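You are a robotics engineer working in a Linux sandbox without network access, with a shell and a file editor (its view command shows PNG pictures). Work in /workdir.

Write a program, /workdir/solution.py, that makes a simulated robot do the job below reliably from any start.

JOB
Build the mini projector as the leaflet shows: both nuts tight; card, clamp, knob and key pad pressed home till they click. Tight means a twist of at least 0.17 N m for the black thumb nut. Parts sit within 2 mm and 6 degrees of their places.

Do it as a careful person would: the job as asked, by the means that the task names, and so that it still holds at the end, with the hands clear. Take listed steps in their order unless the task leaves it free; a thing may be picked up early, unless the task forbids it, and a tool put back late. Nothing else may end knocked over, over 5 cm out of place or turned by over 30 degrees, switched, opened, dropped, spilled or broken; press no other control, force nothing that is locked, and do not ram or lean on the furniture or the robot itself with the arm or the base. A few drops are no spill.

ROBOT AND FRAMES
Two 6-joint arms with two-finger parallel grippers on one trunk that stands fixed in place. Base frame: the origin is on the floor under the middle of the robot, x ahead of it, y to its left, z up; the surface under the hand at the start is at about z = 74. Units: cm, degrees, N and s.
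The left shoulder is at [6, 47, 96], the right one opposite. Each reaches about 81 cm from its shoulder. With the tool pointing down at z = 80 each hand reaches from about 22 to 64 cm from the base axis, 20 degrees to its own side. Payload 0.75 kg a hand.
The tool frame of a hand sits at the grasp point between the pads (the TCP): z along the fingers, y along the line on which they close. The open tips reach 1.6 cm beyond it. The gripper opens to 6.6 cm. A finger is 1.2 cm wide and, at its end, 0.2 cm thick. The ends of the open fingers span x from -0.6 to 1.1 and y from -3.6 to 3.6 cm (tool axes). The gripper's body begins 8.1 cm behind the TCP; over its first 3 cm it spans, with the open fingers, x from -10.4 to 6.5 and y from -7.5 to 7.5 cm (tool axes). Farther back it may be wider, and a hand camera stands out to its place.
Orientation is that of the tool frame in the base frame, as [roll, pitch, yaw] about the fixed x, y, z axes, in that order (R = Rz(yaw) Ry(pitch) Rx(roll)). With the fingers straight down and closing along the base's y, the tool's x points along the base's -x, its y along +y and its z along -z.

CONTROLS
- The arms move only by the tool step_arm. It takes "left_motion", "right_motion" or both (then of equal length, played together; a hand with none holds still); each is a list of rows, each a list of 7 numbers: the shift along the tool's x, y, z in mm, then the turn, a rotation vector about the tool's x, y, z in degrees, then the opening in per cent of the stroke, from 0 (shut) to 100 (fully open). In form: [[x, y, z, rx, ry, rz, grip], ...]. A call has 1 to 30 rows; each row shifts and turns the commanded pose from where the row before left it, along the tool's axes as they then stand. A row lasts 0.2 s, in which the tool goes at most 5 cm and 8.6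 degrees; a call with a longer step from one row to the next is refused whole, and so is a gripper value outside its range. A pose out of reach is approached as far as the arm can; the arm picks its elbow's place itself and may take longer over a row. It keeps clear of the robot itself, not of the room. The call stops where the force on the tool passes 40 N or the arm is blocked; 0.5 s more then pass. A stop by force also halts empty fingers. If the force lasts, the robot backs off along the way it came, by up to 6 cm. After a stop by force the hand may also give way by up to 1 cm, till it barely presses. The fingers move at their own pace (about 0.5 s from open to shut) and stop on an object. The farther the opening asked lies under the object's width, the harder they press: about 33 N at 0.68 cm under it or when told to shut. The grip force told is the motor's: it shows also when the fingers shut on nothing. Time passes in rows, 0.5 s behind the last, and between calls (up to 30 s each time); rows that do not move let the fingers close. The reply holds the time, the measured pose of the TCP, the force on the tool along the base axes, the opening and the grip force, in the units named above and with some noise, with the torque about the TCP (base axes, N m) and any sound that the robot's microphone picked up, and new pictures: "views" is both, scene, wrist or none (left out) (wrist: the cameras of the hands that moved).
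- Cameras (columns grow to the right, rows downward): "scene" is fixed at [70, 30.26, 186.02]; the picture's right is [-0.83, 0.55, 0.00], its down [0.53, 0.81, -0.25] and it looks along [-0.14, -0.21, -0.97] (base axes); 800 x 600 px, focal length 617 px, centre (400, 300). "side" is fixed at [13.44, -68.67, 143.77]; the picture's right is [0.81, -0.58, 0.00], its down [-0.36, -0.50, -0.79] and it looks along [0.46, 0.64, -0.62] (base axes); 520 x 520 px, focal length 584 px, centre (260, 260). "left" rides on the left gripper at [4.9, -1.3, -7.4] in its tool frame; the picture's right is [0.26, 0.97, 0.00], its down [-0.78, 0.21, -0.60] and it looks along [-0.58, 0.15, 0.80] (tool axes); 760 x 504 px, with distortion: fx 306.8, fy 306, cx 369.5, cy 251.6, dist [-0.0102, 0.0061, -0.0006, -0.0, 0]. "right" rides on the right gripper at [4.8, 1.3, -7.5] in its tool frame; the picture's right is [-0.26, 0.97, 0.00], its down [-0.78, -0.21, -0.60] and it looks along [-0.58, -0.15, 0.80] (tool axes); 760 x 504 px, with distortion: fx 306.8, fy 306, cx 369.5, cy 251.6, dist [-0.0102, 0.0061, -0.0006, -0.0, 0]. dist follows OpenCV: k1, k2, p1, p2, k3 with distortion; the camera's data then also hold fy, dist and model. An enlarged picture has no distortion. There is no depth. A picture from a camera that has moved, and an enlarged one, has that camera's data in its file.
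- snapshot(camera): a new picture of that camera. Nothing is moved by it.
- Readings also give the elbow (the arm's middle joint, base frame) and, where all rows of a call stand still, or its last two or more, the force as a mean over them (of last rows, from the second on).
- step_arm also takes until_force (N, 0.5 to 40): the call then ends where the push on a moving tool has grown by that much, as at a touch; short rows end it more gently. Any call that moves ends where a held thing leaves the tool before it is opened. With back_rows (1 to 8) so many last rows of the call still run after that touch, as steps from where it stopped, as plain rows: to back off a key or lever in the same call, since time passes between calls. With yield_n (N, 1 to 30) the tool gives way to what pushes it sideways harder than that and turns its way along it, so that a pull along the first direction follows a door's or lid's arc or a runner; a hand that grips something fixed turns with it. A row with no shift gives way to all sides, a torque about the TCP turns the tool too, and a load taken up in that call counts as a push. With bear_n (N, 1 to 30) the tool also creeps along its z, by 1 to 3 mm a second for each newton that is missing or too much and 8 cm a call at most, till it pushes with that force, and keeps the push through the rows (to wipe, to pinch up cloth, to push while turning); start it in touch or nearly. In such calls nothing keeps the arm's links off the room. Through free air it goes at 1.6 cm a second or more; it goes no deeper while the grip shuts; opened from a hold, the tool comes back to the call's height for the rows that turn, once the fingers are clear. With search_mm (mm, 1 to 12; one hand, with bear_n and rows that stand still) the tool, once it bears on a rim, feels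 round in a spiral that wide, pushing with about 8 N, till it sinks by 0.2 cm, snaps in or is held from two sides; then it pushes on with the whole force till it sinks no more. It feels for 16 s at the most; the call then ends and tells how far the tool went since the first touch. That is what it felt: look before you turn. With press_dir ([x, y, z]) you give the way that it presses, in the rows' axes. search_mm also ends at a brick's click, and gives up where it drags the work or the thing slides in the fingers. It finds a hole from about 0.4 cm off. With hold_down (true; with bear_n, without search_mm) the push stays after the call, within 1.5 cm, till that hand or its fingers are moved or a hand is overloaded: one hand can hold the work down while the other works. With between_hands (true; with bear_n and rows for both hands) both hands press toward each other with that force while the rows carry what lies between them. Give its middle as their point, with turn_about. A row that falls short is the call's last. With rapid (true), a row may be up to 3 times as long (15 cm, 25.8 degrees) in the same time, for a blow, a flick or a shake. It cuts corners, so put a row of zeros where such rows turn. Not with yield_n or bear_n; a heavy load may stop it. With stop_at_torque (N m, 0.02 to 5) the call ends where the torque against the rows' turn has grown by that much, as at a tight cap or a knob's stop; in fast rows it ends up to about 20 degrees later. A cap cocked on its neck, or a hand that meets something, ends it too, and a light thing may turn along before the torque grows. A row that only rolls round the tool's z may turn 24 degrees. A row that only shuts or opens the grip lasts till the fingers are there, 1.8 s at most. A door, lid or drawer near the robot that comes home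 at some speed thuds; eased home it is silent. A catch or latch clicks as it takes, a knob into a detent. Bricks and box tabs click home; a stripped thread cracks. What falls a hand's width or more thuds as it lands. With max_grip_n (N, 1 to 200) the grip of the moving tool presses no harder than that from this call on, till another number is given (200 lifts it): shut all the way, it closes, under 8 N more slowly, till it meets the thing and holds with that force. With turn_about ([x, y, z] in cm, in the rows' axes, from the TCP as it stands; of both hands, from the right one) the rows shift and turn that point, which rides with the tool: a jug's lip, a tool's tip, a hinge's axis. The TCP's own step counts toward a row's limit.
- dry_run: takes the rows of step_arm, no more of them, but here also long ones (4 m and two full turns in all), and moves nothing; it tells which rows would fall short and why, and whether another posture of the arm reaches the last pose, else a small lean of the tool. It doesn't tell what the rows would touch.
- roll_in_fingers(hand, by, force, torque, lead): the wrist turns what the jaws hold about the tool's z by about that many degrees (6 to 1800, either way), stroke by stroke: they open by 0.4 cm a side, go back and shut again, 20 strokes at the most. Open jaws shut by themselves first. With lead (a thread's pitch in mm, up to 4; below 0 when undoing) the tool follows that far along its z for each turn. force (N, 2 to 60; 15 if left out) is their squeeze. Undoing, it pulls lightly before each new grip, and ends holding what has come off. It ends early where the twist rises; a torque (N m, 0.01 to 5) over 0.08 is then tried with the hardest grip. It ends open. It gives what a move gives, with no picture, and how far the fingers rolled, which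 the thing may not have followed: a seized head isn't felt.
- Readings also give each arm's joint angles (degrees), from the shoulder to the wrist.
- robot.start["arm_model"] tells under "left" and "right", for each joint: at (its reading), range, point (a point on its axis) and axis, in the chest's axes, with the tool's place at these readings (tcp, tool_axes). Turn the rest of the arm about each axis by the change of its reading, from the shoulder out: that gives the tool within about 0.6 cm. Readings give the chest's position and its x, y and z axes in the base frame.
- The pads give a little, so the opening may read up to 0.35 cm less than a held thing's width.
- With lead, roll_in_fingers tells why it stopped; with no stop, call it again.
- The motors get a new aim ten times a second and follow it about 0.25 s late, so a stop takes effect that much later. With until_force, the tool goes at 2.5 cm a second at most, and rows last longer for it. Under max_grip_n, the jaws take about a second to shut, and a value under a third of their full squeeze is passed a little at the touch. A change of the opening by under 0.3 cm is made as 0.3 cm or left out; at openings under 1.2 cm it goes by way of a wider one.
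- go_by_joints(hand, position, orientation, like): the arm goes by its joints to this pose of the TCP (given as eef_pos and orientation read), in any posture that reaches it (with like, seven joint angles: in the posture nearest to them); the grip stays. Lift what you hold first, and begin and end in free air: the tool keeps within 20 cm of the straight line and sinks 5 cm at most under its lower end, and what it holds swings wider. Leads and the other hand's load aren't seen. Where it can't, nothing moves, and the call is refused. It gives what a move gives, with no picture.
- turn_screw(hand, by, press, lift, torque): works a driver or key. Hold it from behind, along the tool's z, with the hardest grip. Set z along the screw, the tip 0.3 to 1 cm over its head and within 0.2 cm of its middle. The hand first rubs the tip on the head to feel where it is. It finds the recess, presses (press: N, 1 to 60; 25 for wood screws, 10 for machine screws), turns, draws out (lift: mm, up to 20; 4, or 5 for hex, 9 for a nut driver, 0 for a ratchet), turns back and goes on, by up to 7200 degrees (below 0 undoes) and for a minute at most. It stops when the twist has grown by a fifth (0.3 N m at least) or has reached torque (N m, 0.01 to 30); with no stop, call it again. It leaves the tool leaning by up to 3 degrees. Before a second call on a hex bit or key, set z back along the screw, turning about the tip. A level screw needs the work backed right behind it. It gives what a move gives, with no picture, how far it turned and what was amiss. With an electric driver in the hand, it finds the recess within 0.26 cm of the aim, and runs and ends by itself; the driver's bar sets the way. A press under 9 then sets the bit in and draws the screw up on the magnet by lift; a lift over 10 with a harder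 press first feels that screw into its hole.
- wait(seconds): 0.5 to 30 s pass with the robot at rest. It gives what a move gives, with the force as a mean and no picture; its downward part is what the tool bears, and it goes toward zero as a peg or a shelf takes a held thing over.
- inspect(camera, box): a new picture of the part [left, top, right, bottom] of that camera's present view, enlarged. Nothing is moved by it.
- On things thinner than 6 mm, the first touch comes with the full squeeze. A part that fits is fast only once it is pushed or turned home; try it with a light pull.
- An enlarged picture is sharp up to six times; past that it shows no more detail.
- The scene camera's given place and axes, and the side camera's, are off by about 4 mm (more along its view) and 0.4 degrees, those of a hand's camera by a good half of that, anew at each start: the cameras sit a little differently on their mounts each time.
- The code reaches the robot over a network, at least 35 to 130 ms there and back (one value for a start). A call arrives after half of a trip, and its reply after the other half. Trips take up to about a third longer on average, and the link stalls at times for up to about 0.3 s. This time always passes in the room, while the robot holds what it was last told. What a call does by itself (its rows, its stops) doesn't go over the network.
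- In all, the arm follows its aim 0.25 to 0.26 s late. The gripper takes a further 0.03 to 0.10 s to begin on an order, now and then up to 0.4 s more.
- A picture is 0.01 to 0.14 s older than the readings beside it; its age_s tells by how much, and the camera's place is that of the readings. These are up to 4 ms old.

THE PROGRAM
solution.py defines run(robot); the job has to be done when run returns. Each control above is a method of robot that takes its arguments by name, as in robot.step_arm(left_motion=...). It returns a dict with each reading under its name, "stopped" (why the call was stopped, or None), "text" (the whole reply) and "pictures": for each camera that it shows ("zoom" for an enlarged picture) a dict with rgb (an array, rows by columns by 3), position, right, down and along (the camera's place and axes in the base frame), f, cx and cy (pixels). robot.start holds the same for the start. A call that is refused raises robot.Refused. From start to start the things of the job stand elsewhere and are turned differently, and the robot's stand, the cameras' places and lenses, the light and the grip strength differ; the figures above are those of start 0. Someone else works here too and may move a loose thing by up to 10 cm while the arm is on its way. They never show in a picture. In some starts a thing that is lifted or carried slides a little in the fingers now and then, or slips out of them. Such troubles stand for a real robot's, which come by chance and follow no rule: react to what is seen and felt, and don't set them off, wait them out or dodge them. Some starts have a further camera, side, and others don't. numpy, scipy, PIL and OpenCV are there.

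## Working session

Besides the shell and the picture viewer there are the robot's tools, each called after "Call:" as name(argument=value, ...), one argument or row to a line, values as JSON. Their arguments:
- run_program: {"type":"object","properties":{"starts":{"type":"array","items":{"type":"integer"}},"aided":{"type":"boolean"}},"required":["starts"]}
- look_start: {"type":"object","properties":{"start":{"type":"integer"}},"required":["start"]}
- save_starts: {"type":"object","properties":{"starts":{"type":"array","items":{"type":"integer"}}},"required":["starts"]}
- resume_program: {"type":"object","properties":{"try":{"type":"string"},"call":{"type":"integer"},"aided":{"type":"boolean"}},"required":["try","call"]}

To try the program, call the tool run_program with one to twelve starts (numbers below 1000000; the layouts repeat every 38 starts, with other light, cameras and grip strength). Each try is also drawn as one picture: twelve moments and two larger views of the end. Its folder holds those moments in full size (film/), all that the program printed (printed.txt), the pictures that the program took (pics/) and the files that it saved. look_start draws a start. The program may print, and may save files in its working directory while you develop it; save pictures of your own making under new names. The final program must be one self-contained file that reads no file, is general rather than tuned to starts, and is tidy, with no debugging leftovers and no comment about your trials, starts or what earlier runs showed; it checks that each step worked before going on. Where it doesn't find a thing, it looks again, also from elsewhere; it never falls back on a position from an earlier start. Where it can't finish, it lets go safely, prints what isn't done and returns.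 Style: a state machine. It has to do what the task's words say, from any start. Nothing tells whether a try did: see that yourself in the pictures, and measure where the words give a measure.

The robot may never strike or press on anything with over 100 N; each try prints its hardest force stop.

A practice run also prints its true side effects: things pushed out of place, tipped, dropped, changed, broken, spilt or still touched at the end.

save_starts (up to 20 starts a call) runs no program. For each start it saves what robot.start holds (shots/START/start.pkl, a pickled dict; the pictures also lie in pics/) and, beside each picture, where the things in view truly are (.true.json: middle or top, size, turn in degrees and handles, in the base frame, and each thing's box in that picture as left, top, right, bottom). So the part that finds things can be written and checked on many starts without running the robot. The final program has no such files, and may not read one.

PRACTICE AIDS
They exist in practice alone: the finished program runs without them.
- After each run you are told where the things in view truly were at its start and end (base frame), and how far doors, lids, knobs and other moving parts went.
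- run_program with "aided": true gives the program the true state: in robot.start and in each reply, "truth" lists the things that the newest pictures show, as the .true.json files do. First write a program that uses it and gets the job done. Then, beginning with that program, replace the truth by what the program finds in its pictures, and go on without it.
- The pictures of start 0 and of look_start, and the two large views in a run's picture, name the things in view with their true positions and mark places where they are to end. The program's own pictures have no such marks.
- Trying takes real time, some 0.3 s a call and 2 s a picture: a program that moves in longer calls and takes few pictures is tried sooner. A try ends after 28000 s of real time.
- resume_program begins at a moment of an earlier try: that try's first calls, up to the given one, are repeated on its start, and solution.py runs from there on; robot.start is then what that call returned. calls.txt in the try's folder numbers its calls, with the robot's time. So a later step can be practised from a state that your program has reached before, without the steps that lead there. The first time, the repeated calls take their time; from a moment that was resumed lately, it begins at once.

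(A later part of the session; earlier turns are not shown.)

```bash
cd /workdir; ls; wc -l src/* dev/*; ls runs | tail -5
```

```text
build.sh
data
dev
pics
runs
shots
solution.py
src
start0
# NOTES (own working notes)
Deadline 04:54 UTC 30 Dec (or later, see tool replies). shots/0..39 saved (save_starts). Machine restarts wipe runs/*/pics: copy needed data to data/
      4 src/05_note.py
    168 src/10_geom.py
    108 src/20_shape.py
    272 src/30_parts.py
    273 src/40_vision.py
     73 src/45_match.py
     83 src/50_belief.py
    142 src/55_arm.py
    247 src/60_sight.py
    250 src/70_plan.py
    390 src/80_job.py
      0 dev/__pycache__
     36 dev/ba.py
     26 dev/cal1.py
     38 dev/cal2.py
     28 dev/cal3.py
     30 dev/cal4.py
     11 dev/camfix.py
     35 dev/collect1.py
     39 dev/collect2.py
     38 dev/collect3.py
     24 dev/collect4.py
     29 dev/dbg.py
     30 dev/ds.py
     48 dev/exp1.py
     28 dev/exp2.py
     19 dev/fake.py
      3 dev/lib.py
     56 dev/m_chassis.py
     37 dev/m_finger.py
     11 dev/m_finger2.py
     73 dev/m_parts.py
     23 dev/m_room.py
     35 dev/notes.py
     42 dev/simple.py
     12 dev/t_diag.py
     48 dev/t_plan.py
     29 dev/t_survey.py
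      7 dev/truth.py
   2845 total
014_start26
014_start3
014_start31
014_start7
015_start3wc: dev/__pycache__: Is a directory
```

```bash
cd /workdir; cat src/80_job.py
```

```text
# ---------------------------------------------------------------- the job, as a state machine

IN_HAND = np.diag(np.square([0.12, 0.04, 0.12, 1.2 * DEG, 2.5 * DEG, 1.2 * DEG]))
SET_FREE = spread(0.12, 0.12, 2, 2)
NARROW, WIDE = ((0.05, 0.5), (0.5, 6)), ((0.15, 1.5), (0.9, 12))
MOST_TROUBLES = 40


class Job:
    """Each state is a method that returns the next one."""

    def __init__(self, robot):
        self.robot, self.world = robot, World(robot)
        self.planner, self.arms = Planner(self.world), self.world.arms
        self.chassis, self.bench = self.world.named("chassis"), None
        self.steps, self.troubles, self.cleared = list(LEAFLET_STEPS), 0, []
        self.arm = self.thing = self.leg = self.step = self.host = None

    def run(self):
        state = self.survey
        while state:
            note("state", self, state.__name__)
            try:
                state = state()
            except (Trouble, self.robot.Refused) as trouble:
                print("%s: %s" % (state.__name__, trouble))
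                self.troubles += 1
                state = self.recover if self.troubles < MOST_TROUBLES else None
        for step in self.steps:
            print("not done:", step.name)

    # -- moving about

    def carried(self, arm):
        return [thing for thing in self.world.things if thing.known and thing.parent is arm.tool]

    def travel(self, arm, pose):
        """Goes by the joints between two high poses, drawing the hand in and up as far as it takes to pass everything."""
        start, end = inverse(arm.hand, arm.pose), inverse(arm.hand, pose)
        if np.isnan([start, end]).any():
            raise Trouble("a pose is out of reach")
        load = self.carried(arm)
        parts = [(shape, inv(arm.pose) @ T) for shape, T in arm.hand_items()] + [(thing.shape, thing.local) for thing in load]
        obstacles, tucked = self.world.obstacles(*load), np.array([0, -5, 92, 0, 93, 0])

        def pose_at(t, tuck):
            q = start + t * (end - start)
            return forward(arm.hand, q + tuck * math.sin(math.pi * t) ** 0.7 * (tucked - q) * (0, 1, 1, 1, 1, 0))

        best = (-np.inf, 0)
        for tuck in (0, 0.15, 0.35, 0.65, 1):
            poses = [pose_at(t, tuck) for t in np.linspace(0, 1, 21)]
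            distance, angle = np.sum([gap(*pair) for pair in zip(poses, poses[1:])], axis=0)
            tests = np.linspace(0, 1, 3 + int(distance / 2 + angle / 20))[1:-1]
            room = min(clearance(shape, pose_at(t, tuck) @ T, obstacles, 0.8) for t in tests for shape, T in parts)
            best = max(best, (room, -tuck, max(distance / 3.5, angle / 7)))
            if room >= 0.8 or distance < 3:
                break
        count = 1 + int(1.3 * best[2])
        eased = np.linspace(0, 1, count + 1)[1:]
        arm.glide([pose_at(min(1.0, 0.35 * t + 0.65 * t * t * (3 - 2 * t)), -best[1]) for t in eased] + [pose])

    def rise(self, arm):
        """Lifts the hand, and what it holds, straight up to where it can travel."""
        lowest = min([apply(arm.pose, HAND_CORNERS)[:, 2].min()] + [apply(t.pose, t.shape.vertices)[:, 2].min() for t in self.carried(arm)])
        if lowest < TRAVEL_HEIGHT - 0.5:
            arm.glide(line(arm.pose, raised(arm.pose, TRAVEL_HEIGHT - lowest)))

    def park(self, arm):
        if not arm.parked:
            pose = tool_down(14, -72 * MIRROR[arm.hand], 106, -70 * MIRROR[arm.hand])
            if arm.aim is None:
                arm.jump(pose)
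            else:
                self.rise(arm)
                self.travel(arm, pose)
            arm.parked = True

    def take_over(self, hand):
        """Makes this hand the working one; the other gets out of its way."""
        for arm in self.arms.values():
            if arm.hand != hand:
                self.park(arm)
        self.arm = self.arms[hand]
        self.rise(self.arm)

    def viewpoint(self, arm, point, distance, swing=0.0):
        """A pose from which the hand's camera sees a place, turned by swing from facing away from the shoulder; or None."""
        bearing = math.atan2(*(point - SHOULDER[arm.hand])[1::-1]) / DEG
        for lean in (0, 15, 30):
            pose = turn(2, bearing) @ turn(1, -lean) @ turn(2, swing) @ turn(1, 180)
            sight = pose[:3, :3] @ unit([-0.3, 0, 1])
            pose[:3, 3] = point - distance * sight - pose[:3, :3] @ arm.mount[:3, 3]
            if strain(arm.hand, pose) < 2.5 and clearance(PALM, pose, self.world.obstacles(), 2.5) > 2:
                return pose
        return None

    def look(self, eye, thing, slacks=WIDE, radius=0.0):
        """Measures a thing, after the thing it sits in. Returns the picture if it showed the thing."""
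        view = self.world.view(eye, thing.centre, max(radius, thing.shape.radius + 2))
        if isinstance(thing.parent, Thing):
            self.world.measure(view, thing.parent, slacks)
        return view if self.world.measure(view, thing, slacks) else None

    # -- finding things

    def calibrate(self):
        """A hand looks at a large thing from several sides, which shows the errors of its joints and camera."""
        arm = self.arm
        large = [t for t in self.world.things if t.known and t.name in ("chassis", "cover", "rack")]
        arm.grip, arm.calibrated = FULL_OPENING, True
        target = min(large, key=lambda t: np.linalg.norm(t.centre - SHOULDER[arm.hand]) - 15 * (t is self.chassis), default=None)
        for swing, distance in ((-70, 27), (0, 29), (70, 24)) if target else ():
            pose = self.viewpoint(arm, target.centre, distance, swing)
            if pose is not None:
                self.travel(arm, pose)
                view = self.world.view(arm.hand)
                self.world.measure_fingers(view, arm)
                for thing in sorted(large, key=lambda t: t is not target):
                    if view.inside(view.project(thing.centre), 40) and np.linalg.norm(thing.centre - target.centre) < 30:
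                        self.world.measure(view, thing, WIDE, 0.35)
        return self.choose

    def survey(self):
        """Both arms stand aside and the scene camera looks the table over."""
        for arm in self.arms.values():
            self.park(arm)
        self.world.discover("scene")
        if self.needed():
            self.world.discover("scene", tumbled=True)
        return self.sweep if self.needed() else self.choose

    def needed(self):
        return [thing for thing in self.world.missing() if thing.kind.pinches]

    def sweep(self):
        """The hands look for what the scene camera could not see."""
        for x, y in ((24, 14), (24, -14), (25, 42), (25, -38), (45, 25), (45, -25), (62, 18), (62, -18), (60, 50), (58, -42)):
            self.take_over("left" if y > 0 else "right")
            if not self.arm.calibrated:
                self.calibrate()
            pose = self.viewpoint(self.arm, np.array([x + 4, y, TABLE]), 32, math.copysign(min(70, 4 * (55 - abs(y))), y) * (x < 30))
            if pose is not None:
                self.arm.grip = FULL_OPENING
                self.travel(self.arm, pose)
                self.world.discover(self.arm.hand, tumbled=self.troubles > 0)
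            if not self.needed():
                return self.choose
        raise Trouble("cannot find the " + ", ".join(thing.name for thing in self.needed()))

    # -- deciding

    def choose(self):
        """Picks the next errand: clearing the bench, setting the chassis there, or the leaflet's next step."""
        if not self.steps:
            return self.finish
        if self.needed():
            return self.survey
        self.step = self.host = None
        if self.bench is None:
            self.bench = self.planner.bench(self.chassis)
        legs = self.prepare() if len(self.steps) == len(LEAFLET_STEPS) else None
        if not legs:
            self.step = self.steps[0]
            self.host = self.world.named(self.step.host)
            (_, legs), self.thing = min(((self.planner.to_seat(thing, self.step, self.host), thing) for thing in self.world.things
                                         if thing.name == self.step.name and not thing.seated), key=lambda plan: plan[0][0])
        if not legs:
            raise Trouble("no way to take the " + self.thing.name)
        self.leg = legs[0]
        note("plan", self, legs)
        self.take_over(self.leg.hand)
        return self.approach if self.arm.calibrated else self.calibrate

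    def prepare(self):
        """The legs of the next carry that sets up the work place, if there is one."""
        loose, hits = self.planner.in_the_way(self.bench[None])
        moving = gap(self.chassis.pose, self.bench)[0] > 3 or gap(self.chassis.pose, self.bench)[1] > 12
        self.world.reserved = [(Shape([box(13, 10, (0, 7), GREY, True)], 5), self.bench)]
        try:
            for self.thing, hit in zip(loose, hits[:, 0]):
                if self.cleared.count(self.thing) < 2 and (hit and moving or self.planner.shut_in(self.thing, self.bench)):
                    legs = self.planner.aside(self.thing)[1]
                    if legs:
                        return legs
        finally:
            self.world.reserved = []
        self.thing = self.chassis
        if moving and not hits.any() and self.cleared.count(self.chassis) < 2:
            return self.planner.to_table(self.chassis, self.bench[None], np.zeros(1))[1]
        return None

    # -- taking

    def approach(self):
        """Goes to where the camera sees the part from close by, and checks that the plan still holds."""
        arm, thing, grip = self.arm, self.thing, self.leg.grip
        arm.grip = min(FULL_OPENING, grip.span + 0.1 + self.leg.spare)
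        pose = thing.pose @ grip.pose @ shift(z=-7.5)
        pose = raised(pose, max(0.0, TRAVEL_HEIGHT - apply(pose, HAND_CORNERS)[:, 2].min()))
        if strain(arm.hand, pose) > 20 or clearance(PALM, pose, self.world.obstacles()) < 0.8:
            pose = raised(thing.pose @ grip.pose, lift_for(thing.shape, thing.pose))
        self.travel(arm, pose)
        before = thing.pose
        view = self.look(arm.hand, thing)
        if not view:
            self.world.forget(thing.parent if isinstance(thing.parent, Thing) and thing.parent.kind.sites else thing)
            self.world.discover(arm.hand)
            raise Trouble("the %s is not where it was" % thing.name)
        distance, angle = gap(before, thing.pose)
        flipped = not thing.parent and thing.kind.twins[-1][0, 0] > -0.5 and thing.kind.twins is not ROUND and self.world.turned_round(view, thing)
        return self.choose if flipped or distance > 2 or angle > 10 else self.grasp

    def grasp(self):
        arm, thing, grip = self.arm, self.thing, self.leg.grip
        pose = thing.pose @ grip.pose
        clear = apply(thing.pose, thing.shape.vertices)[:, 2].max() - apply(pose, PINCH)[2] + 0.8
        above = raised(pose, min(lift_for(thing.shape, thing.pose), arm.pose[2, 3] - pose[2, 3]))
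        arm.glide(line(arm.pose, above) * (gap(arm.pose, above)[0] > 1.5) + line(above, raised(pose, clear)))
        if np.linalg.norm(arm.miss(raised(pose, clear))[:2]) > 0.15:
            arm.move(raised(pose, clear), 0.15)
        if arm.move(pose, 0.12, step=0.8) > 0.45:
            raise Trouble("the fingers do not get down to the " + thing.name)
        arm.set_grip(grip.width - 0.9)
        note("grip", self)
        if not max(grip.width - 0.45, 0.15) < arm.opening < grip.span + 0.25:
            raise Trouble("the fingers did not close on the " + thing.name)
        turned = np.clip((grip.span - arm.opening - 0.1) / (grip.span - grip.width), 0, 1) if grip.span > grip.width else 1.0
        thing.attach(arm.tool, arm.pose @ squared(inv(arm.pose) @ thing.pose, grip, turned), IN_HAND * (9 if grip.span > grip.width else 1))
        return self.lift

    def lift(self):
        arm, thing = self.arm, self.thing
        overhang = PLATFORM.high[0] + 1 - apply(thing.pose, thing.shape.vertices)[:, 0].min()
        first = shift(max(0.0, overhang), 0, 1.5) @ arm.pose
        arm.glide(line(arm.pose, first, 0.8))
        self.rise(arm)
        if self.leg.grip.span > self.leg.grip.width or thing.kind.large:
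            self.check_hold(self.world.view(arm.hand, thing.centre, thing.shape.radius + 2))
        return self.carry

    def check_hold(self, view):
        if self.arm.opening < max(self.leg.grip.width - 0.55, 0.12):
            raise Trouble("the %s has left the fingers" % self.thing.name)
        if not self.world.measure(view, self.thing, NARROW + ((0.7, 20),), 0.2):
            raise Trouble("the %s does not show in the fingers" % self.thing.name)

    # -- placing

    def goal(self):
        """The tool pose that would put the held part in its place."""
        goal = self.leg.goal
        if self.seating:
            goal = min((self.host.pose @ self.step.seat @ twin for twin in self.thing.kind.twins), key=lambda T: gap(T, goal)[1])
        return goal @ inv(self.thing.local)

    @property
    def seating(self):
        return self.step is not None and self.leg.final

    def sight(self):
        """One picture for both the held part and the place it goes to."""
        arm, thing = self.arm, self.thing
        view = self.world.view(arm.hand, thing.centre, 12 if thing.kind.large else 6.5)
        self.check_hold(view)
        if self.seating:
            for host in [self.chassis] + [self.host] * (self.host is not self.chassis):
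                seen = self.world.measure(view, host, NARROW if host is self.chassis else NARROW[:1])
            if not seen:
                raise Trouble("the %s is not where it was" % self.host.name)

    def carry(self):
        arm, thing = self.arm, self.thing
        self.travel(arm, raised(self.goal(), lift_for(thing.shape, self.leg.goal)))
        self.sight()
        return self.insert if self.seating else self.set_down

    def descend(self, goal, pace, touch):
        """Lowers the held part toward a tool pose until it bears with this force; returns the height that is left."""
        arm, foot = self.arm, apply(self.thing.local, (0, 0, 0))
        aimed = height = -arm.miss(goal, foot)[2]
        calm = arm.force[2]
        while aimed > -0.6:
            aimed -= pace if aimed > 0.15 else 0.15
            arm.glide([raised(goal, aimed)] * 2, learn=0)
            height = -arm.miss(goal, foot)[2]
            note("descend", self, aimed, height, arm.miss(goal, foot), calm)
            if arm.force[2] - calm > touch or height - aimed > 0.4:
                break
            if abs(height - aimed) < 0.15 and arm.force[2] - calm < 2:
                arm.drift(0.5)
        return height

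    def set_down(self):
        goal = self.goal()
        self.arm.move(raised(goal, 0.6), 0.3)
        self.descend(goal, 0.3, 3)
        return self.release

    def insert(self):
        """Lines the part up just over its seat and lowers it; where it stands on a rim, lifts it and tries again."""
        arm, depth = self.arm, self.step.depth
        for attempt in range(6):
            foot = apply(self.thing.local, (0, 0, 0))
            arm.move(raised(self.goal(), depth + 0.45), 0.15, foot)
            self.sight()
            goal = self.goal()
            goal = shift(*(0.09 * np.array([math.cos(2.1 * attempt), math.sin(2.1 * attempt)]) * (attempt > 1))) @ goal
            arm.move(raised(goal, depth + 0.3), 0.06, foot)
            height = self.descend(goal, 0.25, 5)
            if self.step.finish == "screw":
                return self.screw
            if height < depth - 0.25:
                return self.press if self.step.finish or height > 0.1 else self.release
        raise Trouble("the %s does not enter its seat" % self.thing.name)

    def press(self):
        """Pushes the part home through the grip, harder and harder until it clicks or is down."""
        arm, goal = self.arm, self.goal()
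        arm.heard = ""
        goal = shift(*-arm.miss(goal)[:2]) @ goal
        for force in (8, 14, 20, 26, 31) if self.step.finish else (6, 12):
            arm.glide([goal] * 3, push=-force * UP)
            note("press", self, force, arm.miss(goal))
            if "click" in arm.heard or arm.force[2] > 32 or (not self.step.finish and arm.miss(goal)[2] > -0.08):
                break
        arm.glide([arm.pose] * 2, push=0 * UP)
        return self.release

    def screw(self):
        arm = self.arm
        for _ in range(4):
            reply = arm.take(self.robot.roll_in_fingers(hand=arm.hand, by=1800, force=20, torque=0.25, lead=1.0))
            note("roll", self, reply)
            if "tight" in reply["text"] or "twist" in reply["text"]:
                break
        arm.aim = forward(arm.hand, arm.joints.read + arm.SAG * gravity_torques(arm.hand, arm.joints.read))
        return self.release

    def release(self):
        arm, thing = self.arm, self.thing
        if self.seating:
            thing.attach(self.host, self.goal() @ thing.local if self.step.finish == "screw" else thing.pose, SET_FREE)
            self.chassis.loosen(spread(0.05, 0.003, 0.02, 0.3))
        else:
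            self.world.lay(thing, thing.pose)
            thing.fade(0.0, spread(0.4, 0.02, 0.1, 3))
            self.cleared.append(thing)
        arm.set_grip(self.leg.grip.span + (0.5 if self.seating else 1.0))
        arm.glide(line(arm.pose, raised(arm.pose, max(5.0, TRAVEL_HEIGHT - apply(arm.pose, HAND_CORNERS)[:, 2].min())), 1.5))
        return self.verify if self.seating else self.choose

    def verify(self):
        """Looks whether the part sits in its place."""
        thing = self.thing
        if not self.look(self.arm.hand, thing, NARROW + ((0.7, 20),), 6.5):
            self.world.forget(thing)
            raise Trouble("the %s does not show in its seat" % thing.name)
        seat = min((self.host.pose @ self.step.seat @ twin for twin in thing.kind.twins), key=lambda T: gap(T, thing.pose)[1])
        error = offset(thing.shape, seat, thing.pose)
        note("verify", self, error)
        if np.linalg.norm(error[:3]) > 0.25 or np.linalg.norm(error[3:5]) > 5 * DEG:
            raise Trouble("the %s does not sit right" % thing.name)
        thing.attach(self.host, seat, spread(0.025, 0.01, 0.2, 0.3))
        thing.seated = True
        self.steps.pop(0)
        return self.choose

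    def recover(self):
        """Lets go of what cannot be placed and gets the hand clear."""
        arm = self.arm
        if arm:
            self.planner.shunned += [(self.thing, arm.hand, self.leg.grip.pose)] if self.leg else []
            for thing in self.carried(arm):
                self.world.forget(thing)
                thing.attach(None, thing.pose, TUMBLED)
            arm.set_grip(arm.opening + 0.8)
            self.rise(arm)
        return self.choose

    def finish(self):
        for arm in self.arms.values():
            self.park(arm)
        print("the projector is built")


def run(robot):
    Job(robot).run()
```

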